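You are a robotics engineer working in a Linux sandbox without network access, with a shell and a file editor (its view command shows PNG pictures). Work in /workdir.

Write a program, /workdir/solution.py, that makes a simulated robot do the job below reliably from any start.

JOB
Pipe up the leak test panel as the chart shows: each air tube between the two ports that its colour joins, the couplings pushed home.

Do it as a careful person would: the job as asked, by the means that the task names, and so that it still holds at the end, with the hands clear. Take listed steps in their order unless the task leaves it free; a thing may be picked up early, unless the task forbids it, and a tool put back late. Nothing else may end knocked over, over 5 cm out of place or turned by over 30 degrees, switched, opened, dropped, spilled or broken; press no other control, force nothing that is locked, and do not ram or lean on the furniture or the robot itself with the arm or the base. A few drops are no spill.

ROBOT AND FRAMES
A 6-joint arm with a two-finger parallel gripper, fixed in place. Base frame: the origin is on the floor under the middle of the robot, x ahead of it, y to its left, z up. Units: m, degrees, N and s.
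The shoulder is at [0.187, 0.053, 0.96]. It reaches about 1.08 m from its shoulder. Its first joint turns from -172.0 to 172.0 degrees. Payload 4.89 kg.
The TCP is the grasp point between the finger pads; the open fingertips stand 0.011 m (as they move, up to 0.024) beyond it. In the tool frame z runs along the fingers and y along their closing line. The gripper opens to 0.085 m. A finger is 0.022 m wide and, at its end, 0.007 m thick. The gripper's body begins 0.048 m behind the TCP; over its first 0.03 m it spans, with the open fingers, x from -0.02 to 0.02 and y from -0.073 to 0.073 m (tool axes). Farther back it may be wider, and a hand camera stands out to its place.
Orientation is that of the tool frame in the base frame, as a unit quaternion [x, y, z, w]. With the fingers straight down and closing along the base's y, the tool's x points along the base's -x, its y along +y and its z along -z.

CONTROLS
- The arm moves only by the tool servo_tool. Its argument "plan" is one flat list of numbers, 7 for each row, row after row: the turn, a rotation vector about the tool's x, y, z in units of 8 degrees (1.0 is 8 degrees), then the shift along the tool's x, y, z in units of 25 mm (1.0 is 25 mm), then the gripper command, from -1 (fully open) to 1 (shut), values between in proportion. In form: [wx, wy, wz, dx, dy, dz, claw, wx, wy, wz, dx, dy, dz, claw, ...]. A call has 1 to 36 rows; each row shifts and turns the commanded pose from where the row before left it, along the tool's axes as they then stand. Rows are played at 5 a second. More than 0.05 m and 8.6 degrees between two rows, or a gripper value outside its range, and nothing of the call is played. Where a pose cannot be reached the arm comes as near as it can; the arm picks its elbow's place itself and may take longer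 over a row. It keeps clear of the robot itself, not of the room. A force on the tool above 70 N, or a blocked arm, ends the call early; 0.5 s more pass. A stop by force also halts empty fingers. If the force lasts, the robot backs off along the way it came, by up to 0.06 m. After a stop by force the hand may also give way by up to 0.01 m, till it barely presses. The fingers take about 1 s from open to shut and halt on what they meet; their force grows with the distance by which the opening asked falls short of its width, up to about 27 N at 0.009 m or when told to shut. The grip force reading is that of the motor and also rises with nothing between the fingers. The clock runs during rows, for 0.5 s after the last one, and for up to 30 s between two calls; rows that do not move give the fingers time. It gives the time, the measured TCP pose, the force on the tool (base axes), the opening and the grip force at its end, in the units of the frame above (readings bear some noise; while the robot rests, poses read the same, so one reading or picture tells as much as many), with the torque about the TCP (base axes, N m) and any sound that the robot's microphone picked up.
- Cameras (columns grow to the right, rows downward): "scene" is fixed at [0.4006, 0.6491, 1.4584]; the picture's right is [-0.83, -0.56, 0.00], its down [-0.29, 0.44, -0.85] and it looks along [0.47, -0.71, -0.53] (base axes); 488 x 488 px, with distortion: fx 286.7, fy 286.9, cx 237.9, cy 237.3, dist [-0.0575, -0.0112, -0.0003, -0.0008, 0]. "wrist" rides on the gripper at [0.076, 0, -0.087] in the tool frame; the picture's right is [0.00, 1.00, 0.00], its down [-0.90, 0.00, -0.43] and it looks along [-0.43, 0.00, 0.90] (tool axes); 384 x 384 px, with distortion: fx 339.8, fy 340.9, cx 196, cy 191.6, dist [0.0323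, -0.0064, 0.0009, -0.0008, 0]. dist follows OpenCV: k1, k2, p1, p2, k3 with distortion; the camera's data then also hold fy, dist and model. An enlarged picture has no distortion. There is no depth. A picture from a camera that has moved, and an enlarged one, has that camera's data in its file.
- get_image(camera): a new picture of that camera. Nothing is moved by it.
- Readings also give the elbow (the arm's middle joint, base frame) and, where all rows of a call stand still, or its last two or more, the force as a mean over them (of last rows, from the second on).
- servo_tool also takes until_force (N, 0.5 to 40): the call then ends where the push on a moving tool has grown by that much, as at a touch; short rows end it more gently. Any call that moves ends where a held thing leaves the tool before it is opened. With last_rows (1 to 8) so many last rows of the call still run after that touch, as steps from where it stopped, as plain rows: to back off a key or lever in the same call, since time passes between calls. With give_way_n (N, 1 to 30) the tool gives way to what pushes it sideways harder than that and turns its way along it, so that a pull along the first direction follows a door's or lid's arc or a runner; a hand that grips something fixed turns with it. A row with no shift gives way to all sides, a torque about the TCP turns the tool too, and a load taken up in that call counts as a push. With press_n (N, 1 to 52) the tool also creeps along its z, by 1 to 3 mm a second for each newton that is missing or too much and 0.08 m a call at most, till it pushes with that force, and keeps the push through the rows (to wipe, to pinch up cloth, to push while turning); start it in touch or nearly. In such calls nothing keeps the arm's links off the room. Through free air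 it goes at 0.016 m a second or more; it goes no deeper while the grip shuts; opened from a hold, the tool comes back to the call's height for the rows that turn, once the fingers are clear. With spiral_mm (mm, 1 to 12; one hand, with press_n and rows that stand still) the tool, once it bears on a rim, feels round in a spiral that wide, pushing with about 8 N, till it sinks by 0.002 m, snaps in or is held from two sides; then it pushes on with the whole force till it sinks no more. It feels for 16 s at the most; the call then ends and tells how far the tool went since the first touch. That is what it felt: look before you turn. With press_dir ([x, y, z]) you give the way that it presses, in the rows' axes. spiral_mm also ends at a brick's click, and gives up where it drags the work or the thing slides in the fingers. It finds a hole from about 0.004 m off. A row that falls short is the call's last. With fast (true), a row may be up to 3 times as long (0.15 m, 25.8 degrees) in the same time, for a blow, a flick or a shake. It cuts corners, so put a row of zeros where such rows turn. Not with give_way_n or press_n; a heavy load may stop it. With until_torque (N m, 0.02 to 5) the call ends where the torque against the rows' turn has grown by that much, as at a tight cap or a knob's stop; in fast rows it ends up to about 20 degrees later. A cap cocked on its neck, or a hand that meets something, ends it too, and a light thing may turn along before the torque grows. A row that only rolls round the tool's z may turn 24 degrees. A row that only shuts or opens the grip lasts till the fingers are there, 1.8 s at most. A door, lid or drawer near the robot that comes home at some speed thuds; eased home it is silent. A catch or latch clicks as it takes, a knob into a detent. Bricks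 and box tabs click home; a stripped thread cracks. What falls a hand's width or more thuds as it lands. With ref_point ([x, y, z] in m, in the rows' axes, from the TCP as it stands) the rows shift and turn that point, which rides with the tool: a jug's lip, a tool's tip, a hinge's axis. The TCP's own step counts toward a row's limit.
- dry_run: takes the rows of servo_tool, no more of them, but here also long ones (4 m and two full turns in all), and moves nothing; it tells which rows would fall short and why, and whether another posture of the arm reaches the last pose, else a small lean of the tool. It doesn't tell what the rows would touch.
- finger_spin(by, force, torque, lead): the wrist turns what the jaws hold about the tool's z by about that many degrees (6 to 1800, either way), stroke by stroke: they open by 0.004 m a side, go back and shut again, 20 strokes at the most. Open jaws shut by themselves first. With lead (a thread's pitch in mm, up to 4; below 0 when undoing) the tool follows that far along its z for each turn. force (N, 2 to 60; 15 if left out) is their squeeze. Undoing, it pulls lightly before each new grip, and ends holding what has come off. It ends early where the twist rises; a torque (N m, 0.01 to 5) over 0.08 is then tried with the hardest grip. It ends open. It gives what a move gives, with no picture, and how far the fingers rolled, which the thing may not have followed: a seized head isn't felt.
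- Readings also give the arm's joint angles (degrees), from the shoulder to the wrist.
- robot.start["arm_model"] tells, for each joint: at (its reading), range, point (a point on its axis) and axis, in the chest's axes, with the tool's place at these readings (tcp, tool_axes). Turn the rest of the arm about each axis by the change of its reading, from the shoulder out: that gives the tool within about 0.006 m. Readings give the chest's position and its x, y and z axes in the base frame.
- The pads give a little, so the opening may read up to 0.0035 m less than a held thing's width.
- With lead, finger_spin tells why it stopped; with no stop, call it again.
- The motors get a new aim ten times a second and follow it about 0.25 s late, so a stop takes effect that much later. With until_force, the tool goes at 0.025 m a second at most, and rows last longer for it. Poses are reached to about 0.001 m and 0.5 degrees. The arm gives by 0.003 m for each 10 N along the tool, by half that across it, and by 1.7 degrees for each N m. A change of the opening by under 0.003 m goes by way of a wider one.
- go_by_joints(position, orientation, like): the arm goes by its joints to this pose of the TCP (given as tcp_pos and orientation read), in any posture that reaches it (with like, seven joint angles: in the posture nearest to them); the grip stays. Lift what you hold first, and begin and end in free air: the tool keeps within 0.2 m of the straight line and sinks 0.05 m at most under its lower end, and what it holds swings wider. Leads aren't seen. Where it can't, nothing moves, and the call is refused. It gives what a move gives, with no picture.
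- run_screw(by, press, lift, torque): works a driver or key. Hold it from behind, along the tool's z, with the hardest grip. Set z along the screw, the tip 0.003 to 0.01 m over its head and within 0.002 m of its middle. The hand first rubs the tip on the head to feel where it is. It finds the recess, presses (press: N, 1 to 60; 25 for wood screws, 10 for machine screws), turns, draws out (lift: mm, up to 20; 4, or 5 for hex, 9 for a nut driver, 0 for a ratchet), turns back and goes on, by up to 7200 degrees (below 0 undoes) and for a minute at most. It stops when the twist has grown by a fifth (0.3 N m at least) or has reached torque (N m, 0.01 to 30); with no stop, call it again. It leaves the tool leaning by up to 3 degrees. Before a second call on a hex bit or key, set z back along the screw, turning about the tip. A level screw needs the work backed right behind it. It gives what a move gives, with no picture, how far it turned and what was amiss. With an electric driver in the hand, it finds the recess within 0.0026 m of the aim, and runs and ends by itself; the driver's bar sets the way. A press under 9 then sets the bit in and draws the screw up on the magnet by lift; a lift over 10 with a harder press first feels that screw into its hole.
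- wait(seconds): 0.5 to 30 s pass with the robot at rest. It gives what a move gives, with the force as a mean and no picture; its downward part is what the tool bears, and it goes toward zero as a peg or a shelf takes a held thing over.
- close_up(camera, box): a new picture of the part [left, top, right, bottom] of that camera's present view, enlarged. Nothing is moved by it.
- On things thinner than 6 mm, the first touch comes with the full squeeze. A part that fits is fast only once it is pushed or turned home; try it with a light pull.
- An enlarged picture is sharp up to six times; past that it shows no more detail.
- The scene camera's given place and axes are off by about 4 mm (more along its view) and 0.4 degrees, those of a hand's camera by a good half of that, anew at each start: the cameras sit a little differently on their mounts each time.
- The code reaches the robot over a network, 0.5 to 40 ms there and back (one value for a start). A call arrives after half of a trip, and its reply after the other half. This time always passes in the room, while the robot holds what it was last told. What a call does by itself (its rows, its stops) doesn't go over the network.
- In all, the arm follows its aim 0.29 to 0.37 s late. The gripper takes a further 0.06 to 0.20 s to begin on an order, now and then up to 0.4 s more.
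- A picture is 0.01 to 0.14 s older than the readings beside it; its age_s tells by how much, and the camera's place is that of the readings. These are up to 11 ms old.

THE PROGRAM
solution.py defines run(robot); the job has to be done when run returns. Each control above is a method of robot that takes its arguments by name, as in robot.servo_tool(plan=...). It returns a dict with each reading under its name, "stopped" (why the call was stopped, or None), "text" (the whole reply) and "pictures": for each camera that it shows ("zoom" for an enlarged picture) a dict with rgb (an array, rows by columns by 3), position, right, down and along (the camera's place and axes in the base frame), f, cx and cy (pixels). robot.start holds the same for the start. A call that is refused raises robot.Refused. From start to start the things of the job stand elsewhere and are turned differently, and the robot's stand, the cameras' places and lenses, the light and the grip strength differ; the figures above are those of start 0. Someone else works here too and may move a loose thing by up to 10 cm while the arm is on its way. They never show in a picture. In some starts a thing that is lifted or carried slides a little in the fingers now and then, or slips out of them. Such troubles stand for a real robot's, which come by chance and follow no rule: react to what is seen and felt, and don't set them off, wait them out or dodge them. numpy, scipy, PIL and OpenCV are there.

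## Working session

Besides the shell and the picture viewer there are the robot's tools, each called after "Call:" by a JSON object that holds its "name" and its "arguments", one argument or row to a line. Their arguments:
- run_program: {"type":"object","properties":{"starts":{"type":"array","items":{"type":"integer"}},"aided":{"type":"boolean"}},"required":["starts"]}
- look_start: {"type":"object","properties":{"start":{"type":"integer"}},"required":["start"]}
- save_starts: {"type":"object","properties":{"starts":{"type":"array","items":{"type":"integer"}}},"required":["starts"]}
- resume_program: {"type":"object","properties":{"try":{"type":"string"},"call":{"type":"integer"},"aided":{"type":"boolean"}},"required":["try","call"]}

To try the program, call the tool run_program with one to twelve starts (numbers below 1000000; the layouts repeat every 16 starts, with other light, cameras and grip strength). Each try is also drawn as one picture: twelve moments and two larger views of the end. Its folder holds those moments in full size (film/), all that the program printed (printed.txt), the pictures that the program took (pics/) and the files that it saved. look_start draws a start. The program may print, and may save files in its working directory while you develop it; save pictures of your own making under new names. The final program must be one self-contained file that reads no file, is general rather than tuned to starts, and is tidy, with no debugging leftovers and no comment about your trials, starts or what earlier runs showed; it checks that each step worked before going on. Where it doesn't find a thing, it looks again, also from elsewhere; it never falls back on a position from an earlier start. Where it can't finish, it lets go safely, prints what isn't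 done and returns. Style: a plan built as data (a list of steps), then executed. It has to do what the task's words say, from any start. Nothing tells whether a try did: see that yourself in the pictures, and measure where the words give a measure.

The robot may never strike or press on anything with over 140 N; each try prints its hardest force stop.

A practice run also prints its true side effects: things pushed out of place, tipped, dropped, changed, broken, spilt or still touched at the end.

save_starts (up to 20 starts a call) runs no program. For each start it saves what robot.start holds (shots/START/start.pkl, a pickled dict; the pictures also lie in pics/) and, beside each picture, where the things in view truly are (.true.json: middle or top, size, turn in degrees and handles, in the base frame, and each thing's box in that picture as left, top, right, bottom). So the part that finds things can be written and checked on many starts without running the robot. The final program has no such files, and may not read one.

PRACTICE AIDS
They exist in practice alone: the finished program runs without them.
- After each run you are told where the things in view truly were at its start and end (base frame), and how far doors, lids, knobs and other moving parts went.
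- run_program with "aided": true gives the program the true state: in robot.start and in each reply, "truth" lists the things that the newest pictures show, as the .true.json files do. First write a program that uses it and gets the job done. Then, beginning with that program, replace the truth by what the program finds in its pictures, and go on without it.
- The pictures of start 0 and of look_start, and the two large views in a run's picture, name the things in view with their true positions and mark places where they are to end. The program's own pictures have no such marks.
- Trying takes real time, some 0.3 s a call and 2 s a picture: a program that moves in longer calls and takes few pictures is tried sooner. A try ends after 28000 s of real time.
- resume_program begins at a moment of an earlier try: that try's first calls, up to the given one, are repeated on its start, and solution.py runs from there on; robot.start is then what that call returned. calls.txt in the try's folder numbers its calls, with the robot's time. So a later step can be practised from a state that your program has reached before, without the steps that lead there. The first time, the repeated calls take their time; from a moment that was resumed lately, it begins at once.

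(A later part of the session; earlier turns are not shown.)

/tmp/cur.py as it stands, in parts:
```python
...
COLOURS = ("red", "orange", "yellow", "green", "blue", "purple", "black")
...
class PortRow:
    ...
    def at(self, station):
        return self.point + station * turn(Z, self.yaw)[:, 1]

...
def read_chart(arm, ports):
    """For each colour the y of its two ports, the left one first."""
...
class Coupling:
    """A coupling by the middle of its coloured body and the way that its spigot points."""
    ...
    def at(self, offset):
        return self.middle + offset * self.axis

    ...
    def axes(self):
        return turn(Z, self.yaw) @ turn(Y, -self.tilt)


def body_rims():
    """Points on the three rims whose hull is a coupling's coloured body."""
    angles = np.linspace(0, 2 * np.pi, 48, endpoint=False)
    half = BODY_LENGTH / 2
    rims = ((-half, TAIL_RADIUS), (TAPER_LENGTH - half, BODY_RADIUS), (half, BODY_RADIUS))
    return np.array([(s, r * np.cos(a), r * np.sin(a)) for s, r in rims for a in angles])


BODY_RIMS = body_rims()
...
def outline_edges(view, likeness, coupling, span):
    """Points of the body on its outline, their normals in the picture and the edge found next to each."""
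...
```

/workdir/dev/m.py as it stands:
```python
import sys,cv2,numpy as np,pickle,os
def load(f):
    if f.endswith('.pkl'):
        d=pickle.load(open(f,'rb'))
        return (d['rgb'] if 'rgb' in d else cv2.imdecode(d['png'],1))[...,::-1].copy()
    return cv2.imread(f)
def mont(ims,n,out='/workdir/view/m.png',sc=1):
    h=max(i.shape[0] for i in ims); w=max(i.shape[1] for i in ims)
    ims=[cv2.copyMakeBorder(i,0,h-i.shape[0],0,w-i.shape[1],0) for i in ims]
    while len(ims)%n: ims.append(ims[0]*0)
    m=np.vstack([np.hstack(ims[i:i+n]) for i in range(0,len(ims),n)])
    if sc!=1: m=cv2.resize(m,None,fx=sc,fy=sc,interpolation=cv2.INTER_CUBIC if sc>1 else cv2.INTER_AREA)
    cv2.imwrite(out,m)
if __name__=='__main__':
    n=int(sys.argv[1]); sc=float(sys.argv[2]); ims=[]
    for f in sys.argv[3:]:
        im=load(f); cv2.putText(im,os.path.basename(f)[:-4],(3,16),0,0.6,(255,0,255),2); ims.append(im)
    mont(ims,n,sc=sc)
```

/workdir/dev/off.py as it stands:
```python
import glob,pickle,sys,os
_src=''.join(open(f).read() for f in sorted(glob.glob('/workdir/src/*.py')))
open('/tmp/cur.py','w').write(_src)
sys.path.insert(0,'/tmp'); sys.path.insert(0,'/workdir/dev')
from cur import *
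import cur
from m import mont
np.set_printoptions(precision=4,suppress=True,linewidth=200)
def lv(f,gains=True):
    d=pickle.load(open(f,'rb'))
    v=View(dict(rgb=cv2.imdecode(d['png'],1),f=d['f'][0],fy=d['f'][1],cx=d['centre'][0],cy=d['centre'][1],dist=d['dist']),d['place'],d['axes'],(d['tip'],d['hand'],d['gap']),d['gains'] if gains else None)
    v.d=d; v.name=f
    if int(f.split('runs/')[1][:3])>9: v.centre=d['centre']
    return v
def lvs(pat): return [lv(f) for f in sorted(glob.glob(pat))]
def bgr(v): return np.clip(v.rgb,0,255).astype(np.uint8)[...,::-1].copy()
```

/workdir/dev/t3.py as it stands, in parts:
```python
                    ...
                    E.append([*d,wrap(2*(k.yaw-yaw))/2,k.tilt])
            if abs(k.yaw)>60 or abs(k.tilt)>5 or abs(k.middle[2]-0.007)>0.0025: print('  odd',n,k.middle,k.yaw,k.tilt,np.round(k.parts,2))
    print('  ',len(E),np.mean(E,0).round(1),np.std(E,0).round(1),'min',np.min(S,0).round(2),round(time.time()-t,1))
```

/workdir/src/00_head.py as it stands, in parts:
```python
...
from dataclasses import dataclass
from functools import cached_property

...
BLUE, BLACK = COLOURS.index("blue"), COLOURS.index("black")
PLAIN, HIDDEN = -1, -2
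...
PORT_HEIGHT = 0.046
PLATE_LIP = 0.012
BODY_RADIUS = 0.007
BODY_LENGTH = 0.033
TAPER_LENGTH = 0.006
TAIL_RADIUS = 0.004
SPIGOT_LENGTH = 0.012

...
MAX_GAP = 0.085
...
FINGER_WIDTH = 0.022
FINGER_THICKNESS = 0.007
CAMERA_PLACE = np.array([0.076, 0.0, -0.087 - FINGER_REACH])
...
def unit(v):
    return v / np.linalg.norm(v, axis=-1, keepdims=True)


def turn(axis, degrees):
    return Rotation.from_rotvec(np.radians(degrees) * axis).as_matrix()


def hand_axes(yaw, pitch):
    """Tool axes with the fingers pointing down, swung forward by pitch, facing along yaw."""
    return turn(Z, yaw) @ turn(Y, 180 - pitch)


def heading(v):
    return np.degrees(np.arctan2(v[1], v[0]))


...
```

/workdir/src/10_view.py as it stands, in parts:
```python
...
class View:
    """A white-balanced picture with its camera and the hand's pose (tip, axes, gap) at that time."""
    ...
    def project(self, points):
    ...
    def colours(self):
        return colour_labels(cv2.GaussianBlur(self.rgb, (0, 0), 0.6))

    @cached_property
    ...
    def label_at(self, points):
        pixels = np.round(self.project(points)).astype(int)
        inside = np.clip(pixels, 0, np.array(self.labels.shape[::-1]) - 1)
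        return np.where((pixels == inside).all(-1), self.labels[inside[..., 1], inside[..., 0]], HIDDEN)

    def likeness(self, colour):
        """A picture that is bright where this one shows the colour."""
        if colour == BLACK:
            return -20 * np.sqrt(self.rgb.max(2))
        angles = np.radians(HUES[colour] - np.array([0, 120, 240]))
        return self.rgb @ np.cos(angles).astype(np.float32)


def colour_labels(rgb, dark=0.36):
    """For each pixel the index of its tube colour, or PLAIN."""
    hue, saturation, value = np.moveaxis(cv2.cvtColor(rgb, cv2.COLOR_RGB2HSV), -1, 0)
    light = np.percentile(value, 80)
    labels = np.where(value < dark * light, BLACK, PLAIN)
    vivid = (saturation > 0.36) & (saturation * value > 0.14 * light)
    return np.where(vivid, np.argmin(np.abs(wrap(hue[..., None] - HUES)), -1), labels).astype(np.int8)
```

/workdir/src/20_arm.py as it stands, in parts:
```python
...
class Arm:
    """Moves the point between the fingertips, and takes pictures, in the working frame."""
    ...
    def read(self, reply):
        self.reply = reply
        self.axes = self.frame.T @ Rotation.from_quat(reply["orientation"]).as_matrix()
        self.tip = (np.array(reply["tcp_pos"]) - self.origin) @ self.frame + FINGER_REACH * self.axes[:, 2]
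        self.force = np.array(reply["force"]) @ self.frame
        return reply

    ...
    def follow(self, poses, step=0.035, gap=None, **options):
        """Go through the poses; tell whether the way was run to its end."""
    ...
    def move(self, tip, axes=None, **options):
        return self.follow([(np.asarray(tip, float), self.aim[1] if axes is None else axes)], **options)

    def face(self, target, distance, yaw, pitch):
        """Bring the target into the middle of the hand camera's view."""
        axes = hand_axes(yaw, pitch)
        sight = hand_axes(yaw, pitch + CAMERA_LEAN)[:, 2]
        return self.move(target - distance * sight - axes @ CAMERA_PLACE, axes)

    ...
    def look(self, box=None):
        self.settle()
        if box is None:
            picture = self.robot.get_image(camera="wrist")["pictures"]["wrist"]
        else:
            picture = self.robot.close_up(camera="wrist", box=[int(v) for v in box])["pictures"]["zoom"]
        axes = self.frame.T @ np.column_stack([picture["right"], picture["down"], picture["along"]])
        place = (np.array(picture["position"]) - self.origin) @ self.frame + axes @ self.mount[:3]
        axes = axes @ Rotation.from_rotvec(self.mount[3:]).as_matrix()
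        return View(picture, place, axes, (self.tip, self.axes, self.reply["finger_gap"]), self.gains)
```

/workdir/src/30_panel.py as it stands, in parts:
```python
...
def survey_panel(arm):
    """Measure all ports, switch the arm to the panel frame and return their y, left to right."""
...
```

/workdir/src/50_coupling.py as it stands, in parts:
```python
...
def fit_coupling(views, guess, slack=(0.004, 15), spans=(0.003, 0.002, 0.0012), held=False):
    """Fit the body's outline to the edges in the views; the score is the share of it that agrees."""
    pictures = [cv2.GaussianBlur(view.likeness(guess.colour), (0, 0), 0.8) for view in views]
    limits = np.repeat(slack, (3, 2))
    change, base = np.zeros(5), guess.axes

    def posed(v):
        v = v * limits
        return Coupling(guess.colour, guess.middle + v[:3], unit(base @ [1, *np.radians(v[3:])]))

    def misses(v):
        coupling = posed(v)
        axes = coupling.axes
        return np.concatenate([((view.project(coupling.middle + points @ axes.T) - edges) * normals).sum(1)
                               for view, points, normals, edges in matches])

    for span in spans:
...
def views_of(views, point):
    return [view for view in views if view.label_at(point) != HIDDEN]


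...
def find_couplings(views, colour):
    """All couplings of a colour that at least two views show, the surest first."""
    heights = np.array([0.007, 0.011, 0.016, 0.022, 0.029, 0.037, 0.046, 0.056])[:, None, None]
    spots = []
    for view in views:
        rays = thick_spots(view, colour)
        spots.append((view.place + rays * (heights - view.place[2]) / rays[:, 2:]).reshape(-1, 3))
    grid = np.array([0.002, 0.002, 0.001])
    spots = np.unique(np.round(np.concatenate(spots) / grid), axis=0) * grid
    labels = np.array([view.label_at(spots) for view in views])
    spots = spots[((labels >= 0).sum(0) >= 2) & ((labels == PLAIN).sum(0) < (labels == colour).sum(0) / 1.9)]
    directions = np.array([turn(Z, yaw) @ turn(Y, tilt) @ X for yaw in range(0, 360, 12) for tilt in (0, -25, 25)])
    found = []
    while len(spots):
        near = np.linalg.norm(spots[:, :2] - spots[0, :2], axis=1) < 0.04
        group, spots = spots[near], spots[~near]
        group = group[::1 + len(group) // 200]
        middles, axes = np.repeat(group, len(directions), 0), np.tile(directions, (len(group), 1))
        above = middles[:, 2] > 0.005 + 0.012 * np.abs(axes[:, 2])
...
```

```bash
cd /workdir/dev; cat > t4.py <<'E'
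from off import *
import itertools
def setdims(L,tp,tr,r):
    cur.BODY_LENGTH,cur.TAPER_LENGTH,cur.TAIL_RADIUS,cur.BODY_RADIUS=L,tp,tr,r; cur.BODY_RIMS=cur.body_rims()
def fitdims(v,c,mid,yaw):
    x=np.array([0,0,0,31,6,4,7.])
    pic=cv2.GaussianBlur(v.likeness(c),(0,0),0.8)
    def mk(x):
        setdims(*(x[3:]/1000)); return Coupling(c,mid+[x[0]/1000,x[1]/1000,0],turn(Z,yaw+x[2])[:,0])
    for span in (0.003,0.002,0.001,0.0007):
        pts,n,e,u=outline_edges(v,pic,mk(x),span); e=e[u]
        def f(x):
            k=mk(x); p=v.project(k.middle+cur.BODY_RIMS@k.axes.T)
            from scipy.spatial import ConvexHull
            eq=ConvexHull(p).equations
            return (e@eq[:,:2].T+eq[:,2]).max(1)
        s=least_squares(f,x,loss='soft_l1',f_scale=0.3); x=s.x
    return np.r_[x,np.median(np.abs(s.fun))]
for kind in ('hover','hand'):
    R=[]
    for f in glob.glob('../runs/008_start*/*%s_[ry]*.pkl'%kind):
        v=lv(f); c=COLOURS.index(f.split('_')[-1][:-4]); tip,ax,gap=v.hand
        yaw=heading(-ax[:,0]); mid=tip-0.002*turn(Z,yaw)[:,0]
        mid[2]=0.747-v.d['origin'][2] if kind=='hover' else tip[2]+0.002
        R.append(fitdims(v,c,mid,yaw))
    print(kind,np.median(R,0).round(2),np.std(R,0).round(2))
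p=pickle.load(open('../runs/003_start0/cz.pkl','rb'))
v=View(p,p['position'],np.column_stack([p['right'],p['down'],p['along']]),None)
print(fitdims(v,0,np.array([0.641,0.284,0.747]),-20).round(2))
E
python3 t4.py; cat >> off.py <<'E'
PAL=np.array([(0,0,255),(0,128,255),(0,230,230),(0,180,0),(255,60,0),(200,0,160),(0,0,0),(150,150,150),(255,255,255)],np.uint8)
def lab(v): return PAL[v.labels]
def draw(im,v,k,col=(255,255,0)):
    p=v.project(k.middle+cur.BODY_RIMS@k.axes.T)
    cv2.polylines(im,[cv2.convexHull((p*16).astype(np.int32))],True,col,1,cv2.LINE_AA,4)
    a,b=(v.project(np.array([k.at(0.015),k.at(0.03)]))).astype(int); cv2.line(im,tuple(map(int,a)),tuple(map(int,b)),col,1)
E
python3 -c "
from off import *
vs=[lvs('../runs/008_start%d/*over.pkl'%s)[i] for s,i in ((1,4),(5,4),(9,3),(12,5))]
mont([bgr(v) for v in vs]+[lab(v) for v in vs],4,sc=0.9)
"
```

```text
hover [ 0.53  0.29 -0.02 31.46  6.14  4.06  6.97  0.08] [1.09 1.11 1.57 1.11 3.6  0.05 0.04 0.04]
hand [-0.1   0.19  0.28 32.16  6.14  4.    7.02  0.4 ] [2.52 0.69 0.22 2.73 2.45 1.38 0.2  0.1 ]
[ 1.09  1.87  0.17 31.83  6.07  3.98  6.94  0.06]
```

View /workdir/view/m.png

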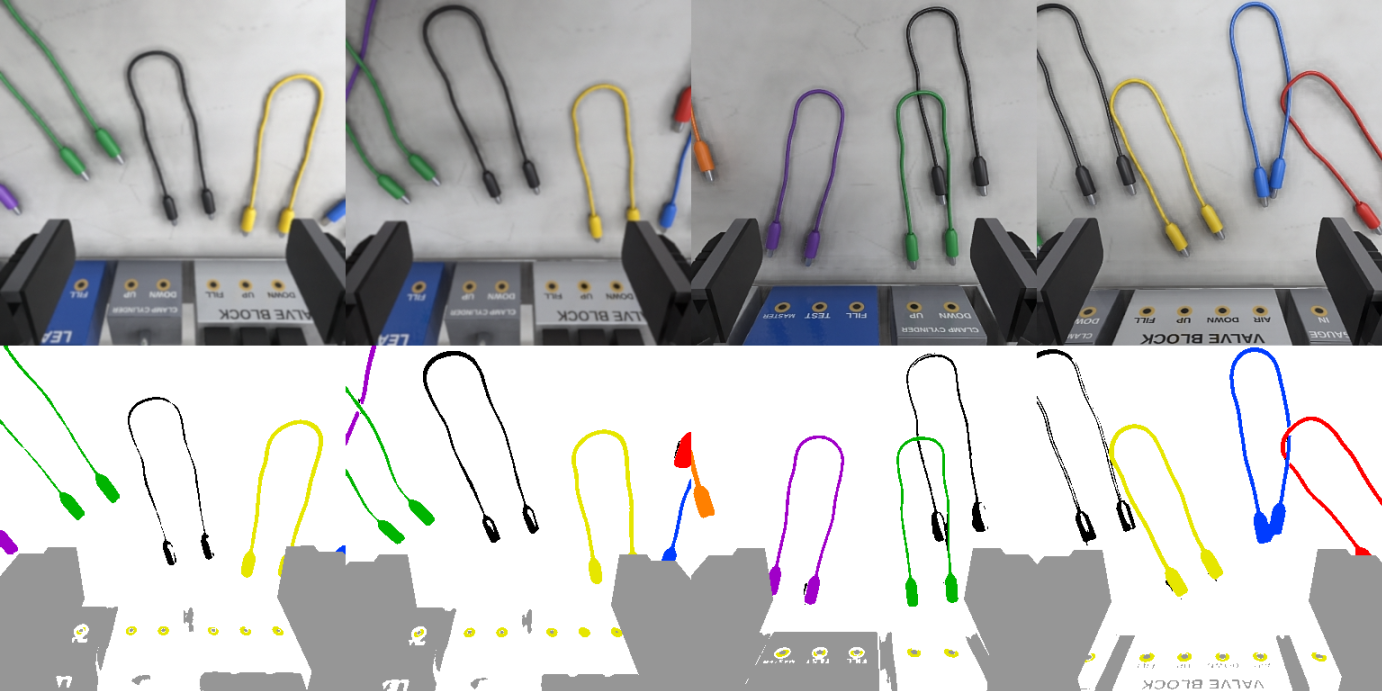

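```bash
cd /workdir; python3 - <<'E'
p='src/00_head.py'; s=open(p).read()
s=s.replace("BODY_LENGTH = 0.033","BODY_LENGTH = 0.032").replace("SPIGOT_LENGTH = 0.012","SPIGOT_LENGTH = 0.013")
open(p,'w').write(s)
p='src/10_view.py'; s=open(p).read()
s=s.replace('''        return colour_labels(cv2.GaussianBlur(self.rgb, (0, 0), 0.6))
''','''        """Colour labels, with the highlights on black filled in and the shadows of the others left out."""
        rgb = cv2.GaussianBlur(self.rgb, (0, 0), 0.6)
        labels = colour_labels(rgb, dark=0)
        shade = rgb.max(2) / np.percentile(rgb.max(2), 80)
        scale = self.f[0] * max(-self.axes[2, 2], 0.3) / self.place[2]
        beside = cv2.dilate(cv2.morphologyEx((labels >= 0).astype(np.uint8), cv2.MORPH_OPEN, disc(0.008 * scale)),
                            disc(0.016 * scale))
        filled = cv2.morphologyEx(shade, cv2.MORPH_OPEN, disc(0.009 * scale))
        labels[(labels == PLAIN) & (shade < 0.62) & (filled < np.where(beside, 0.26, 0.40))] = BLACK
        return labels
''')
s=s.replace('''def colour_labels(rgb, dark=0.36):''','''def disc(diameter):
    return cv2.getStructuringElement(cv2.MORPH_ELLIPSE, (int(min(diameter, 50)) | 1,) * 2)


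def colour_labels(rgb, dark):''')
s=s.replace("vivid = (saturation > 0.36) & (saturation * value > 0.14 * light)","vivid = (saturation > 0.33) & (saturation * value > 0.12 * light)")
open(p,'w').write(s)
p='src/50_coupling.py'; s=open(p).read()
s=s.replace("    labels = np.array([view.label_at(spots) for view in views])\n","    spots = spots[spots[:, 0] < -BODY_RADIUS]\n    labels = np.array([view.label_at(spots) for view in views])\n")
open(p,'w').write(s)
E
cd dev; sed -i 's/abs(k.tilt)>5 or abs(k.middle\[2\]-0.007)>0.0025/abs(k.tilt)>14 or abs(k.middle[2]-0.007)>0.004/; /chart_colours/d' t3.py; python3 t3.py ../runs/008_start* | cut -c1-250; python3 -c "
from off import *
vs=[lvs('../runs/008_start%d/*over.pkl'%s)[i] for s,i in ((1,4),(11,4),(9,3),(12,5))]+[lvs('../runs/008_start%d/*hover_%s.pkl'%(s,c))[0] for s,c in ((1,'black'),(9,'black'),(1,'red'),(11,'yellow'))]
mont([lab(v) for v in vs],4,sc=0.7)
for s in (0,1,2,3,5,9,11,12,13,15):
    v=lvs('../runs/008_start%d/*hover_black.pkl'%s)[0]; w=lvs('../runs/008_start%d/*hover_red.pkl'%s)[0]
    sh=lambda v:cv2.GaussianBlur(v.rgb,(0,0),0.6).max(2)/np.percentile(v.rgb.max(2),80)
    m=cv2.erode((w.labels==PLAIN).astype(np.uint8)|(w.labels==BLACK),np.ones((5,5)))>0
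    print(s,np.percentile(sh(v)[v.labels==BLACK],[10,50,90]).round(2),np.percentile(sh(w)[m],[0.02,0.2]).round(2))
"
```

```text
   13 [-0.4  1.1  0.4 -0.4 -5.8] [0.4 0.3 0.4 1.  1.4] min [0.94 0.91 0.8  2.  ] 2.1
  odd orange [-0.0704 -0.3393  0.0018] 28.17185147502919 -1.812320821974038 [0.94 0.93 0.78 2.  ]
  odd orange [-0.048  -0.3801  0.0022] 29.526542504256376 2.8153434065530707 [0.93 0.94 0.72 2.  ]
   12 [ 0.1  1.6  0.7  0.  -5.4] [2.  0.4 1.9 1.4 3.5] min [0.87 0.87 0.72 2.  ] 2.3
   orange [(array([-0.0562, -0.2976,  0.0074]), 0, array([0.94, 0.94, 0.92, 2.  ])), (array([-0.0551, -0.3437,  0.0067]), 2, array([0.95, 0.94, 0.9 , 2.  ])), (array([-0.013 , -0.3244,  0.052 ]), 0, array([0.76, 0.77, 0.69, 2.  ]))]
  odd orange [-0.013  -0.3244  0.052 ] -0.3983299908811196 -23.51714205040798 [0.76 0.77 0.69 2.  ]
   12 [-0.5  1.1  0.6  0.  -7.7] [0.9 0.4 0.8 1.3 2.4] min [0.76 0.77 0.69 2.  ] 2.2
   red [(array([-0.1203,  0.3195,  0.0078]), 34, array([0.96, 0.96, 0.87, 3.  ])), (array([-0.0921,  0.284 ,  0.0075]), 36, array([0.96, 0.94, 0.89, 2.  ])), (array([-0.1017,  0.2871,  0.0317]), 26, array([0.8 , 0.89, 0.5 , 2.  ]))]
  odd red [-0.1017  0.2871  0.0317] 25.865265176620305 -31.41340828505135 [0.8  0.89 0.5  2.  ]
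   10 [-0.4 -0.6  1.9 -1.3 -5.9] [0.5 0.4 0.6 1.3 2.4] min [0.8  0.89 0.5  2.  ] 2.4
   10 [-0.9  1.5  1.2  0.  -6.9] [0.8 0.3 0.7 1.6 1.6] min [0.93 0.92 0.82 2.  ] 2.0
   10 [-1.4  0.9  0.5 -0.3 -4.9] [0.3 0.4 0.4 0.4 1.3] min [0.94 0.94 0.84 2.  ] 2.6
   13 [-0.9  1.4  0.6 -0.4 -7.5] [0.5 0.4 0.4 1.5 1.9] min [0.91 0.93 0.85 2.  ] 2.1
   yellow [(array([-0.128 ,  0.134 ,  0.0085]), -5, array([0.95, 0.96, 0.91, 3.  ])), (array([-0.1339,  0.0981,  0.0082]), -8, array([0.95, 0.96, 0.91, 3.  ])), (array([-0.0082,  0.3321,  0.0522]), 124, array([0.82, 0.79, 0.51, 2.  ]))]
  odd yellow [-0.0082  0.3321  0.0522] 123.82871504913773 22.462093787146394 [0.82 0.79 0.51 2.  ]
   13 [-1.1  1.7  0.8  0.4 -5.2] [0.8 0.4 0.6 0.6 1.9] min [0.82 0.79 0.51 2.  ] 2.6
   10 [-0.4  1.6 -0.7 -0.9 -7.6] [0.6 0.2 0.5 1.2 3.2] min [0.87 0.91 0.77 2.  ] 2.6
   14 [ 0.1  0.9  1.3  0.5 -5.4] [1.2 0.5 1.  1.1 2.5] min [0.91 0.91 0.74 2.  ] 2.5
0 [0.2  0.26 0.36] [0.41 0.45]
1 [0.19 0.25 0.39] [0.2  0.26]
2 [0.22 0.25 0.35] [0.27 0.3 ]
3 [0.2  0.28 0.38] [0.36 0.38]
5 [0.17 0.26 0.36] [0.27 0.32]
9 [0.2  0.27 0.41] [0.34 0.43]
11 [0.21 0.25 0.37] [0.32 0.4 ]
12 [0.19 0.28 0.44] [0.23 0.32]
13 [0.19 0.27 0.38] [0.37 0.4 ]
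15 [0.23 0.27 0.37] [0.27 0.31]
```

View /workdir/view/m.png

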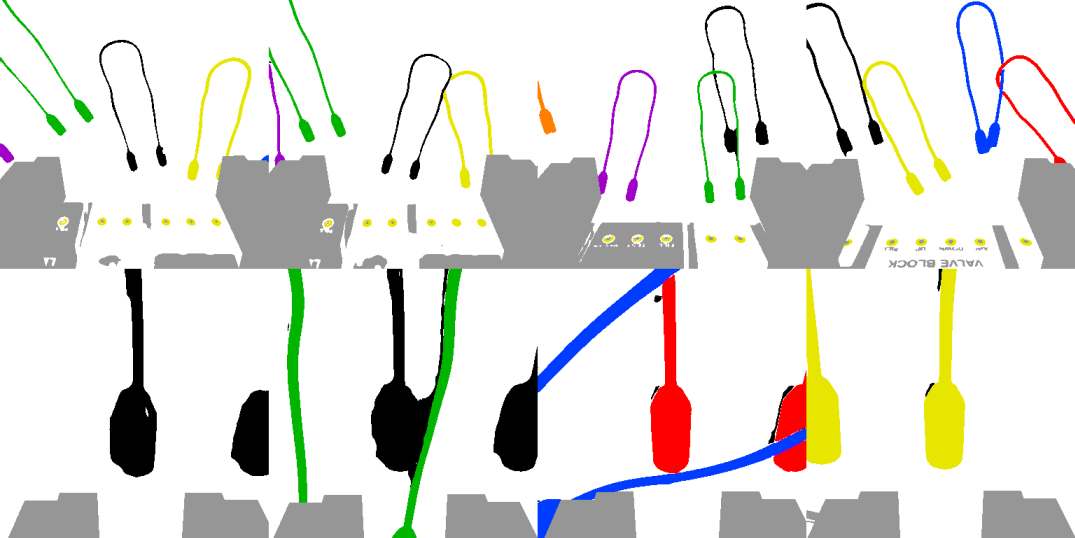

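```bash
cd /workdir; python3 - <<'E'
p='src/50_coupling.py'; s=open(p).read()
s=s.replace('''    limits = np.repeat(slack, (3, 2))
    change, base = np.zeros(5), guess.axes
''','''    limits = np.repeat([*slack, 0.00005 if held else 0.0005], (3, 2, 1))
    change, base = np.zeros(6), guess.axes
''')
s=s.replace("np.radians(v[3:])]))","np.radians(v[3:5])]))")
s=s.replace("                               for view, points, normals, edges in matches])\n","                               for view, points, normals, edges in matches]) + v[5] * limits[5]\n")
s=s.replace('''    """Fit the body's outline to the edges in the views; the score is the share of it that agrees."""''','''    """Fit the body's outline to the edges in the views; the score is the share of it that agrees.

    The unknowns are a shift, two angles and a margin by which blur shrinks the outline.
    """''')
s=s.rstrip()+'''


def tube_cloud(views, middle, radius=0.045, top=0.07, cell=0.002):
    """The points round a place that show one tube colour in all views, and their colours."""
    steps = np.arange(-radius, radius, cell)
    points = np.stack(np.meshgrid(middle[0] + steps, middle[1] + steps, np.arange(cell, top, cell)), -1)
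    points = points[points[..., 0] < -0.004]
    labels = np.zeros((0, len(points)), int)
    for view in views:
        labels = np.vstack([labels, view.label_at(points)])
        keep = labels[-1] != PLAIN
        points, labels = points[keep], labels[:, keep]
    votes = np.array([(labels == colour).sum(0) for colour in range(len(COLOURS))])
    keep = votes.max(0) >= np.maximum(2, 0.6 * votes.sum(0))
    return points[keep], votes.argmax(0)[keep]


'''
open(p,'w').write(s)
p='src/20_arm.py'; s=open(p).read()
s=s.replace('''    def face(self''','''    def place(self, tip, axes=None, **options):
        """Move in free air, then take out what the servo left over."""
        if not self.move(tip, axes, **options):
            return False
        axes = self.aim[1]
        for _ in range(3):
            if np.linalg.norm(self.tip - tip) < 0.0007:
                break
            self.aim = (tip + 0.6 * (self.tip - tip), self.axes)
            if not self.move(tip, axes):
                return False
        return True

    def grip(self, gap):
        self.follow([self.aim], gap=gap)
        return self.reply["finger_gap"]

    def can_reach(self, poses):
        rows = self.rows(poses, step=0.15, swing=30)
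        try:
            return "every row is in reach" in self.robot.dry_run(plan=[v for row, _ in rows for v in row])["text"]
        except self.robot.Refused:
            return False

    def face(self''')
open(p,'w').write(s)
E
cat > src/60_grasp.py <<'E'
# ---------------------------------------------------------------- choosing a grasp

PLUG_PITCH = 20
CARRY_HEIGHT = 0.075


def finger_section(depth):
    """Half width and thickness of a finger at this distance behind its tip."""
    return (np.where(depth < 0.035, FINGER_WIDTH / 2, 0.02),
            np.interp(depth, (0, 0.003, 0.006, 0.02, 0.04, 0.07), (FINGER_THICKNESS, 0.008, 0.013, 0.018, 0.03, 0.05)))


def hand_shell(gap):
    """Points on the outside of the fingers, the gripper's body and the camera, from the tip in tool axes."""
    points = []
    for depth in np.arange(0, 0.1, 0.005):
        half, thickness = finger_section(depth)
        points += [(x * half, side * (gap / 2 + y * thickness), -depth)
                   for x in (-1, -0.5, 0, 0.5, 1) for y in (0, 0.33, 0.67, 1) for side in (-1, 1)]
    for angle in np.radians(np.arange(0, 360, 30)):
        points += [(0.042 * np.cos(angle), 0.042 * np.sin(angle), -depth) for depth in (0.105, 0.15, 0.2, 0.26)]
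    points += [(-0.06, y, -depth) for y in (-0.02, 0.02) for depth in (0.125, 0.15)]
    points += [CAMERA_PLACE + (x, y, z) for x in (-0.015, 0.025) for y in (-0.016, 0.016) for z in (-0.03, 0.008)]
    return np.array(points)


def hits_fixture(points, seated, half_width):
    """Whether any point lies in the table, the panel, its chart or a seated coupling."""
    x, y, z = points.T
    height = np.select([x > 0.06, x > -0.002, x > -PLATE_LIP - 0.001], [0.5, 0.16, 0.009], 0)
    if np.any(z < np.where(np.abs(y) < half_width, height, 0) - 0.0001):
        return True
    return any(np.any((x > -BODY_LENGTH - 0.004) & (np.hypot(y - port, z - PORT_HEIGHT) < 0.011)) for port in seated)


@dataclass
class Grasp:
    tip: np.ndarray
    axes: np.ndarray
    gap: float
    way_in: np.ndarray
    cost: float = 0.0

    def back(self, distance):
        return self.tip - distance * self.way_in

    @property
    def hover(self):
        return self.back(max(0.03, CARRY_HEIGHT - self.tip[2]) / -self.way_in[2])

    def clash(self, cloud):
        """About how many millimetres of other tubes the fingers would brush, land on or pinch."""
        brushed = np.zeros(len(cloud), bool)
        for distance in np.arange(0.07, -0.001, -0.005):
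            x, y, z = ((cloud - self.back(distance)) @ self.axes).T
            half, thickness = finger_section(-z)
            beside = (z < 0.0005) & (np.abs(x) < half + 0.0005)
            brushed |= beside & (np.abs(y) > self.gap / 2 - 0.001) & (np.abs(y) < self.gap / 2 + thickness)
        pinched = beside & (np.abs(y) < self.gap / 2) & (z > -0.04)
        trodden = brushed & (np.abs(y) < self.gap / 2 + FINGER_THICKNESS) & (z > -0.025)
        weights = np.select([pinched, trodden, brushed], [1.0, 1.0, 0.15], 0)
        columns = {}
        for cell, weight in zip(map(tuple, np.round(cloud[weights > 0, :2] / 0.002)), weights[weights > 0]):
            columns[cell] = max(weight, columns.get(cell, 0))
        return 0.8 * sum(columns.values())


def strangers(coupling, cloud, colours):
    """The cloud without the coupling itself and the start of its own tube."""
    along, side, up = ((cloud - coupling.middle) @ coupling.axes).T
    own = (colours == coupling.colour) & (along > -0.04) & (along < 0.028) & (np.abs(side) < 0.011)
    inside = (np.abs(along) < 0.016) & (np.hypot(side, up) < BODY_RADIUS + 0.0005)
    under = (np.abs(along) < 0.02) & (np.abs(side) < BODY_RADIUS) & (up < 0)
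    return cloud[~(own | inside | under)]


def above_table(tip, axes, gap, clearance=0.001):
    drop = FINGER_WIDTH / 2 * abs(axes[2, 0]) + (gap / 2 + FINGER_THICKNESS) * abs(axes[2, 1])
    return np.array([tip[0], tip[1], max(tip[2], drop + clearance)])


def plug_grasps(coupling):
    """Grasps from which the coupling can be pushed into a port."""
    if abs(coupling.tilt) > 32 or abs(coupling.yaw) > 125:
        return
    for pitch, price in ((PLUG_PITCH, 0), (30, 2)):
        axes = hand_axes(coupling.yaw, pitch + coupling.tilt)
        for gap in (0.026, 0.020):
            for offset in (0, -0.004):
                tip = above_table(coupling.at(offset) - 0.0035 * coupling.axes[:, 2], axes, gap)
                for way_in in (-Z, axes[:, 2]):
                    yield Grasp(tip, axes, gap, way_in, price + 0.7 * (gap < 0.024) + 1.5 * (offset != 0))


def rank_grasps(grasps, cloud, seated, half_width):
    """The grasps that keep clear of everything rigid, the least obstructed first."""
    ranked = []
    for grasp in grasps:
        shell = hand_shell(grasp.gap) @ grasp.axes.T
        swept = np.concatenate([shell + grasp.back(distance) for distance in np.arange(0, 0.07, 0.01)])
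        if not hits_fixture(swept, seated, half_width):
            grasp.cost += grasp.clash(cloud)
            ranked.append(grasp)
    return sorted(ranked, key=lambda grasp: grasp.cost)


E
sed -i 's/^def hand_shell/@cache\ndef hand_shell/' src/60_grasp.py; sed -i 's/from functools import cached_property/from functools import cache, cached_property/' src/00_head.py
cat > src/70_job.py <<'E'
# ---------------------------------------------------------------- the job

@dataclass(eq=False)
class Step:
    """Plug one end of the tube of this colour into the port at this y."""
    colour: int
    port: float
    other_port: float
    done: bool = False
    tries: int = 0


def loop_outline(step):
    """Roughly where the tube will lie, seen from above, once both its ends are in."""
    middle, half = (step.port + step.other_port) / 2, abs(step.port - step.other_port) / 2
    share = np.linspace(0, 1, 30)
    x = -0.01 - (0.175 - 0.25 * half) * share
    y = np.interp(share, (0, 0.35, 0.9, 1), (half, half, 0.02, 0))
    return np.concatenate([np.column_stack([x, middle + side * y]) for side in (-1, 1)])


class Job:
    def __init__(self, arm, ports):
        self.arm, self.ports = arm, ports
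        self.half_width = ports[0] + 0.055
        self.plan = []
        self.views = {}
        self.loose = []

    @property
    def seated(self):
        return [step.port for step in self.plan if step.done]

    # ------------------------------------------------------------ looking

    def rise(self, height=0.12):
        tip = self.arm.aim[0]
        if tip[2] < height - 0.005:
            self.arm.move((min(tip[0], -0.06), tip[1], height))

    def overview(self):
        """Take the missing pictures of the table and list the loose couplings."""
        stations = [(i, 0.1 * i) for i in range(-5, 6) if i not in self.views]
        if stations and abs(self.arm.tip[1] - stations[0][1]) > abs(self.arm.tip[1] - stations[-1][1]):
            stations.reverse()
        self.rise()
        self.arm.gap = MAX_GAP
        for i, y in stations:
            self.arm.face(np.array([-0.12, y, 0]), 0.34, 0, (8, -12)[i % 2])
            self.views[i] = self.arm.look()
        views = list(self.views.values())
        if self.arm.gains is None:
            self.arm.gains = np.median([view.gains for view in views], axis=0)
        self.loose = []
        for colour, count in Counter(step.colour for step in self.plan if not step.done).items():
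            found = [c for c in find_couplings(views, colour) if not self.is_seated(c)]
            self.loose += found[:count]

    def forget(self, *ys):
        self.views = {i: view for i, view in self.views.items() if not min(ys) - 0.27 < 0.1 * i < max(ys) + 0.27}

    def is_seated(self, coupling):
        return any(np.linalg.norm(coupling.middle - (-BODY_LENGTH / 2, port, PORT_HEIGHT)) < 0.018
                   for port in self.seated)

    def grasps_for(self, coupling, views):
        cloud = strangers(coupling, *tube_cloud(views, coupling.middle))
        return rank_grasps(plug_grasps(coupling), cloud, self.seated, self.half_width)

    def inspect(self, coupling):
        """Look closely from three sides; the coupling as it lies now (or None) and the views."""
        self.rise()
        self.arm.gap = MAX_GAP
        views = []
        for yaw, pitch in ((-40, 12), (0, -10), (40, 12)):
            self.arm.face(coupling.middle, 0.25, yaw, pitch)
            views.append(self.arm.look((100, 96, 292, 288)))
        found = [c for c in find_couplings(views, coupling.colour) if not self.is_seated(c)]
        near = [c for c in found if np.linalg.norm(c.middle - coupling.middle) < 0.015]
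        return min(near, key=lambda c: np.linalg.norm(c.middle - coupling.middle), default=None), views

    # ------------------------------------------------------------ choosing

    def choose(self):
        """The open step and loose coupling that are best taken next."""
        views = list(self.views.values())
        hindrance = {}
        for coupling in self.loose:
            grasps = self.grasps_for(coupling, views_of(views, coupling.middle))
            hindrance[coupling] = min(grasps[0].cost, 40) if grasps else 50
        options = []
        for step in self.plan:
            ends = [c for c in self.loose if c.colour == step.colour]
            if step.done:
                continue
            outline = loop_outline(step)
            covered = sum(np.interp(np.linalg.norm(outline - c.middle[:2], axis=1).min(), (0.015, 0.04), (1, 0))
                          for c in self.loose if c.colour != step.colour)
            for coupling in ends:
                cost = hindrance[coupling] + 6 * step.tries + 6 * covered
                cost += 5 * abs(step.port - coupling.middle[1])
                if step.other_port in self.seated:
                    cost -= 15
                for partner in (c for c in ends if c is not coupling):
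                    side = np.sign(coupling.at(-0.03)[1] - partner.at(-0.03)[1])
                    cost += 0.3 * hindrance[partner] + 12 * (side * (step.port - step.other_port) < 0)
                    cost += 14 * (side * (step.port - partner.middle[1]) < 0.02)
                options.append((cost, step, coupling))
        log("loose", [(COLOURS[c.colour][:3], *(c.middle * 1000).round().astype(int).tolist(), round(c.yaw), round(c.tilt), round(hindrance[c])) for c in self.loose])  # DEV
        return min(options, key=lambda option: option[0], default=(0, None, None))[1:]

    # ------------------------------------------------------------ handling

    def holding(self):
        return self.arm.reply["finger_gap"] > 0.010

    def pick(self, coupling, grasp):
        """Close the fingers on the coupling; its pose in the tool's axes, or None if the grip is wrong."""
        arm = self.arm
        arm.follow([(grasp.hover + 0.02 * Z, grasp.axes), (grasp.hover, grasp.axes)], gap=grasp.gap)
        view = arm.look((96, 20, 296, 220))
        now = fit_coupling([view], coupling, slack=(0.001, 3))
        log("hover", round(now.score, 2), (now.middle - coupling.middle) * 1000)  # DEV
        if now.score < 0.4 or np.linalg.norm(now.middle - coupling.middle) > 0.003:
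            return None
        arm.place(grasp.back(0.016), step=0.012)
        arm.move(grasp.tip, step=0.0015, until_force=4)
        short = arm.tip[2] - grasp.tip[2]
        log("down", (arm.tip - grasp.tip) * 1000, arm.force, bool(arm.reply["stopped"]))  # DEV
        gap = arm.grip(0)
        log("gap", gap, arm.reply["grasp_force"], arm.force)  # DEV
        if not 0.012 < gap < 0.0152:
            arm.grip(grasp.gap)
            arm.move(grasp.hover, step=0.012)
            return None
        middle, axis = (coupling.middle - arm.tip) @ arm.axes, coupling.axis @ arm.axes
        arm.move(grasp.hover, step=0.01)
        return Coupling(coupling.colour, middle * (1, 0, 1), unit(axis * (1, 0, 1)))

    def pose_for(self, held, shoulder):
        """The hand's pose that holds the coupling level, facing the panel, with its shoulder here."""
        axes = hand_axes(0, np.degrees(np.arctan2(held.axis[2], -held.axis[0])))
        return shoulder - axes @ held.at(BODY_LENGTH / 2), axes

    def check_hold(self, held):
        """How the coupling sits in the fingers now, or None if it isn't seen there."""
        arm = self.arm
        view = arm.look((136, 190, 256, 310))
        guess = Coupling(held.colour, arm.tip + arm.axes @ held.middle, arm.axes @ held.axis)
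        seen = fit_coupling([view], guess, slack=(0.002, 8), spans=(0.004, 0.002, 0.001, 0.0006), held=True)
        log("hold", round(seen.score, 2), (seen.middle - guess.middle) * 1000, round(seen.yaw - guess.yaw, 1), round(seen.tilt - guess.tilt, 1), "tip", (seen.at(0.028) - guess.at(0.028)) * 1000, true_error(arm, seen))  # DEV
        if seen.score < 0.5:
            return None
        return Coupling(held.colour, (seen.middle - arm.tip) @ arm.axes * (1, 0, 1),
                        unit(seen.axis @ arm.axes * (1, 0, 1)))

    def push_home(self, held, port):
        arm = self.arm
        home, axes = self.pose_for(held, np.array([0, port, PORT_HEIGHT]))
        arm.place(home - (SPIGOT_LENGTH + 0.004) * X, axes, step=0.008)
        arm.move(home + 0.008 * X, step=0.001, until_force=17)
        log("push", (arm.tip - home) * 1000, arm.force, arm.reply.get("heard"), bool(arm.reply["stopped"]))  # DEV
        arm.move(arm.tip - 0.006 * X, step=0.0007, until_force=4)
        log("pull", (arm.tip - home) * 1000, arm.force, arm.reply.get("heard"), bool(arm.reply["stopped"]))  # DEV
        return arm.tip[0] > home[0] - 0.003

    def plug(self, step, coupling):
        arm = self.arm
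        log("STEP", COLOURS[step.colour], round(step.port, 3), "t", arm.reply["time_s"], "pic", _n[0], "call", arm.robot.calls)  # DEV
        self.forget(coupling.middle[1])
        coupling, views = self.inspect(coupling)
        if coupling is None:
            return False
        grasps = self.grasps_for(coupling, views)
        log("seen", coupling.middle * 1000, round(coupling.yaw), round(coupling.tilt, 1), np.round(coupling.parts, 2), true_error(arm, coupling), [(round(g.cost, 1), g.gap) for g in grasps[:1]])  # DEV
        if not grasps:
            return False
        held = self.pick(coupling, grasps[0])
        if held is None or not self.holding():
            return False
        self.forget(coupling.middle[1], step.port)
        tip, axes = self.pose_for(held, np.array([-0.048, step.port, PORT_HEIGHT]))
        ok = arm.follow([(np.array([tip[0] - 0.01, tip[1], CARRY_HEIGHT]), axes), (tip, axes)], step=0.012)
        log("carry", arm.force, arm.reply["stopped"], arm.reply["finger_gap"])  # DEV
        if not self.holding():
            return False
        held = self.check_hold(held) or held
        seated = self.push_home(held, step.port)
        arm.grip(0.024)
        arm.move(arm.tip - 0.05 * arm.axes[:, 2], step=0.012)
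        return seated

    def execute(self, plan):
        self.plan = plan
        for _ in range(20):
            self.overview()
            step, coupling = self.choose()
            if step is None:
                break
            step.tries += 1
            step.done = self.plug(step, coupling)
        print("done", sum(step.done for step in plan), "tries", sum(step.tries for step in plan))


def build_plan(chart):
    return [Step(colour, port, other) for colour, pair in chart.items() for port, other in (pair, pair[::-1])]


def run(robot):
    robot = Spy(robot)  # DEV
    arm = Arm(robot)
    ports = survey_panel(arm)
    plan = build_plan(read_chart(arm, ports))
    Job(arm, ports).execute(plan)
E
sed -i 's/            print("row".*/            log("row", round(row.error, 2), len(row.sightings), arm.origin, round(row.yaw, 2), row.mount * 1000)  # DEV/' src/30_panel.py
cat > dev/log.py <<'E'


import pickle, sys
np.set_printoptions(precision=1,suppress=True,linewidth=200)
_look=Arm.look
_n=[0]
TAG=['']
def log(*a):
    if a[0]=='row': a=[x.round(4).tolist() if isinstance(x,np.ndarray) else x for x in a]
    print(*a,file=open('log.txt','a'))
def true_error(arm,k):
    T=[t for t in (arm.robot.last_truth or []) if t['name']==COLOURS[k.colour]+' coupling']
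    E=[((k.at(0.0065)-(np.array(t['centre'])-arm.origin)@arm.frame)@k.axes*1000,t['tilt']) for t in T]
    E=[e for e in E if np.linalg.norm(e[0])<15]
    return 'TRUE %s %s'%E[0] if E else ''
def look(self,box=None):
    v=_look(self,box)
    _n[0]+=1; v.n=_n[0]
    who=TAG[0] or sys._getframe(1).f_code.co_name
    ok,png=cv2.imencode('.png',np.round(v.rgb/v.gains).astype(np.uint8))
    pickle.dump(dict(png=png,gains=v.gains,place=v.place,axes=v.axes,f=v.f,centre=v.centre,dist=v.dist,tip=self.tip,hand=self.axes,gap=self.reply['finger_gap'],origin=self.origin,frame=self.frame,truth=getattr(self.robot,'last_truth',None)),open('v%03d_%s.pkl'%(_n[0],who.strip('<>')),'wb'))
    return v
Arm.look=look
class Spy:
    def __init__(s,r): s._r=r; s.start=r.start; s.Refused=r.Refused; s.last_truth=None; s.calls=0
    def __getattr__(s,k):
        f=getattr(s._r,k)
        def g(**a):
            s.calls+=1
            o=f(**a)
            if 'truth' in o: s.last_truth=o['truth']
            if o['stopped'] and 'as much as was asked' not in o['stopped']: log('  !stop',s.calls,o['stopped'][:150])
            if o.get('heard') and o['heard']!='snap': log('  !heard',s.calls,o['heard'])
            if k=='servo_tool' and ('short' in o['text']): log('  !short',s.calls,[l for l in o['text'].split('\n') if 'short' in l][0][:200])
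            return o
        return g
E
cat > build.sh <<'E'
#!/bin/bash
# ./build.sh dev  -> with logging;  ./build.sh -> final
cd /workdir
if [ "$1" = dev ]; then cat src/*.py dev/log.py > solution.py; else cat src/*.py | grep -v '# DEV$' > solution.py; fi
python3 -c "import ast;ast.parse(open('/workdir/solution.py').read())"
E
chmod +x build.sh; ./build.sh dev; df -h /workdir | tail -1
```

```text
/dev/vda        252G  1.6G   80G   2% /
```

Call:
{"name": "run_program", "arguments": {
  "starts": [0,1,5,14],
  "aided": true
}}

```text
start 0: the program ran to its end; ended at 1079 s after 864 calls; force stops 0; side effects: none; picture: runs/010_start0/film.png
truly, at the start (base frame, m): blue air tube middle [0.606, 0.112, 0.743]; blue coupling middle [0.694, 0.173, 0.747], turned -68.0 degrees; blue coupling middle [0.711, 0.13, 0.747], turned -68.0 degrees; black air tube middle [0.627, -0.091, 0.744]; red air tube middle [0.542, 0.295, 0.743]; red coupling middle [0.647, 0.282, 0.747], turned -110.0 degrees; red coupling middle [0.632, 0.239, 0.747], turned -110.0 degrees; green air tube middle [0.524, -0.207, 0.745]; green coupling middle [0.625, -0.171, 0.747], turned -80.0 degrees; green coupling middle [0.63, -0.217, 0.747], turned -83.0 degrees; yellow air tube middle [0.603, -0.025, 0.745]; yellow coupling middle [0.678, 0.05, 0.747], turned -57.0 degrees; yellow coupling middle [0.703, 0.009, 0.747], turned -61.0 degrees; orange air tube middle [0.608, -0.382, 0.743]; orange coupling middle [0.712, -0.358, 0.747], turned -90.0 degrees; orange coupling middle [0.712, -0.404, 0.747], turned -90.0 degrees
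truly, at the end (base frame, m): blue air tube middle [0.671, 0.165, 0.764]; blue coupling middle [0.765, 0.246, 0.786], turned -90.0 degrees; blue coupling middle [0.765, 0.082, 0.785], turned -90.0 degrees; black air tube middle [0.72, 0.067, 0.778]; black coupling middle [0.765, 0.205, 0.786], turned 92.0 degrees; black coupling middle [0.704, -0.08, 0.75], turned -14.0 degrees; red air tube middle [0.669, -0.029, 0.765]; red coupling middle [0.765, 0.042, 0.786], turned -90.0 degrees; red coupling middle [0.765, -0.1, 0.786], turned -90.0 degrees; green air tube middle [0.576, -0.32, 0.745]; yellow air tube middle [0.713, -0.07, 0.777]; yellow coupling middle [0.765, -0.038, 0.786], turned -91.0 degrees; orange air tube middle [0.671, -0.324, 0.764]
done 11 tries 20

start 1: the program ran to its end; ended at 1040 s after 799 calls; force stops 0; side effects: none; picture: runs/010_start1/film.png
truly, at the start (base frame, m): blue air tube middle [0.669, 0.234, 0.749]; blue coupling middle [0.767, 0.196, 0.747], turned -122.0 degrees; blue coupling middle [0.742, 0.157, 0.747], turned -122.0 degrees; black air tube middle [0.633, -0.04, 0.743]; black coupling middle [0.74, -0.04, 0.747], turned -78.0 degrees; red air tube middle [0.592, 0.219, 0.743]; red coupling middle [0.68, 0.279, 0.747], turned -68.0 degrees; red coupling middle [0.697, 0.237, 0.747], turned -68.0 degrees; green air tube middle [0.571, -0.171, 0.743]; green coupling middle [0.652, -0.102, 0.747], turned -62.0 degrees; green coupling middle [0.674, -0.142, 0.747], turned -62.0 degrees; yellow air tube middle [0.654, 0.08, 0.743]; yellow coupling middle [0.759, 0.1, 0.747], turned -92.0 degrees; yellow coupling middle [0.757, 0.054, 0.747], turned -92.0 degrees; orange air tube middle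 [0.679, -0.44, 0.743]; orange coupling middle [0.758, -0.369, 0.747], turned -61.0 degrees
truly, at the end (base frame, m): blue air tube middle [0.722, 0.2, 0.767]; black air tube middle [0.719, 0.197, 0.768]; red air tube middle [0.72, 0.028, 0.766]; red coupling middle [0.815, -0.05, 0.786], turned -90.0 degrees; green air tube middle [0.718, -0.018, 0.765]; green coupling middle [0.815, -0.09, 0.785], turned -90.0 degrees; yellow air tube middle [0.722, -0.071, 0.764]; yellow coupling middle [0.815, -0.152, 0.786], turned -90.0 degrees; orange air tube middle [0.72, -0.273, 0.768]; orange coupling middle [0.815, -0.192, 0.785], turned -90.0 degrees; orange coupling middle [0.815, -0.356, 0.786], turned -90.0 degrees; purple air tube middle [0.715, -0.265, 0.764]; purple coupling middle [0.815, -0.232, 0.786], turned -90.0 degrees; purple coupling middle [0.815, -0.294, 0.786], turned -90.0 degrees
done 14 tries 15

start 5: the program ran to its end; ended at 1237 s after 946 calls; force stops 0; side effects: none; picture: runs/010_start5/film.png
truly, at the start (base frame, m): blue air tube middle [0.594, 0.172, 0.743]; blue coupling middle [0.698, 0.196, 0.747], turned -89.0 degrees; blue coupling middle [0.698, 0.15, 0.747], turned -89.0 degrees; black air tube middle [0.546, -0.067, 0.743]; black coupling middle [0.639, -0.014, 0.747], turned -73.0 degrees; black coupling middle [0.653, -0.058, 0.747], turned -73.0 degrees; red air tube middle [0.458, 0.155, 0.743]; red coupling middle [0.562, 0.176, 0.747], turned -91.0 degrees; red coupling middle [0.561, 0.13, 0.747], turned -91.0 degrees; green air tube middle [0.546, -0.184, 0.747]; green coupling middle [0.629, -0.13, 0.747], turned -57.0 degrees; green coupling middle [0.655, -0.168, 0.747], turned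 -57.0 degrees; yellow air tube middle [0.61, 0.063, 0.743]; yellow coupling middle [0.705, 0.111, 0.747], turned -76.0 degrees; yellow coupling middle [0.716, 0.066, 0.747], turned -76.0 degrees; orange air tube middle [0.574, -0.289, 0.743]
truly, at the end (base frame, m): blue air tube middle [0.671, 0.213, 0.763]; blue coupling middle [0.765, 0.296, 0.786], turned -90.0 degrees; blue coupling middle [0.765, 0.132, 0.786], turned -90.0 degrees; black air tube middle [0.666, 0.215, 0.771]; black coupling middle [0.765, 0.256, 0.786], turned -89.0 degrees; black coupling middle [0.764, 0.194, 0.785], turned -90.0 degrees; red air tube middle [0.648, 0.043, 0.756]; red coupling middle [0.635, 0.21, 0.748], turned 4.0 degrees; red coupling middle [0.765, -0.05, 0.786], turned -90.0 degrees; green air tube middle [0.619, -0.026, 0.745]; green coupling middle [0.731, 0.044, 0.747], turned -59.0 degrees; green coupling middle [0.678, -0.143, 0.747], turned -118.0 degrees; yellow air tube middle [0.672, -0.068, 0.763]; yellow coupling middle [0.765, 0.012, 0.786], turned -90.0 degrees; yellow coupling middle [0.765, -0.152, 0.786], turned -91.0 degrees; orange air tube middle [0.672, -0.276, 0.765]
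done 11 tries 20

start 14: the program ran to its end; ended at 755 s after 611 calls; force stops 0; side effects: none; picture: runs/010_start14/film.png
truly, at the start (base frame, m): blue air tube middle [0.754, 0.092, 0.743]; blue coupling middle [0.861, 0.086, 0.747], turned -105.0 degrees; blue coupling middle [0.848, 0.042, 0.747], turned -105.0 degrees; black air tube middle [0.711, -0.122, 0.743]; black coupling middle [0.812, -0.114, 0.747], turned -98.0 degrees; black coupling middle [0.817, -0.146, 0.747], turned -94.0 degrees; red air tube middle [0.769, 0.189, 0.743]; red coupling middle [0.87, 0.223, 0.747], turned -84.0 degrees; red coupling middle [0.875, 0.177, 0.747], turned -84.0 degrees; green air tube middle [0.731, -0.228, 0.743]; green coupling middle [0.837, -0.218, 0.747], turned -97.0 degrees; green coupling middle [0.832, -0.264, 0.747], turned -97.0 degrees; yellow air tube middle [0.775, -0.112, 0.746]; yellow coupling middle [0.869, -0.062, 0.747], turned -77.0 degrees; yellow coupling middle [0.881, -0.107, 0.747], turned -74.0 degrees; orange air tube middle [0.639, -0.397, 0.744]
truly, at the end (base frame, m): blue air tube middle [0.754, 0.092, 0.743]; blue coupling middle [0.861, 0.086, 0.747], turned -105.0 degrees; blue coupling middle [0.848, 0.042, 0.747], turned -105.0 degrees; black air tube middle [0.711, -0.122, 0.743]; black coupling middle [0.812, -0.114, 0.747], turned -98.0 degrees; black coupling middle [0.817, -0.146, 0.747], turned -94.0 degrees; red air tube middle [0.769, 0.189, 0.743]; red coupling middle [0.87, 0.223, 0.747], turned -84.0 degrees; red coupling middle [0.875, 0.177, 0.747], turned -84.0 degrees; green air tube middle [0.731, -0.228, 0.743]; green coupling middle [0.837, -0.218, 0.747], turned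 -97.0 degrees; green coupling middle [0.832, -0.264, 0.747], turned -97.0 degrees; yellow air tube middle [0.775, -0.112, 0.746]; yellow coupling middle [0.869, -0.062, 0.747], turned -77.0 degrees; yellow coupling middle [0.881, -0.107, 0.747], turned -74.0 degrees; orange air tube middle [0.639, -0.397, 0.744]
done 0 tries 20
```

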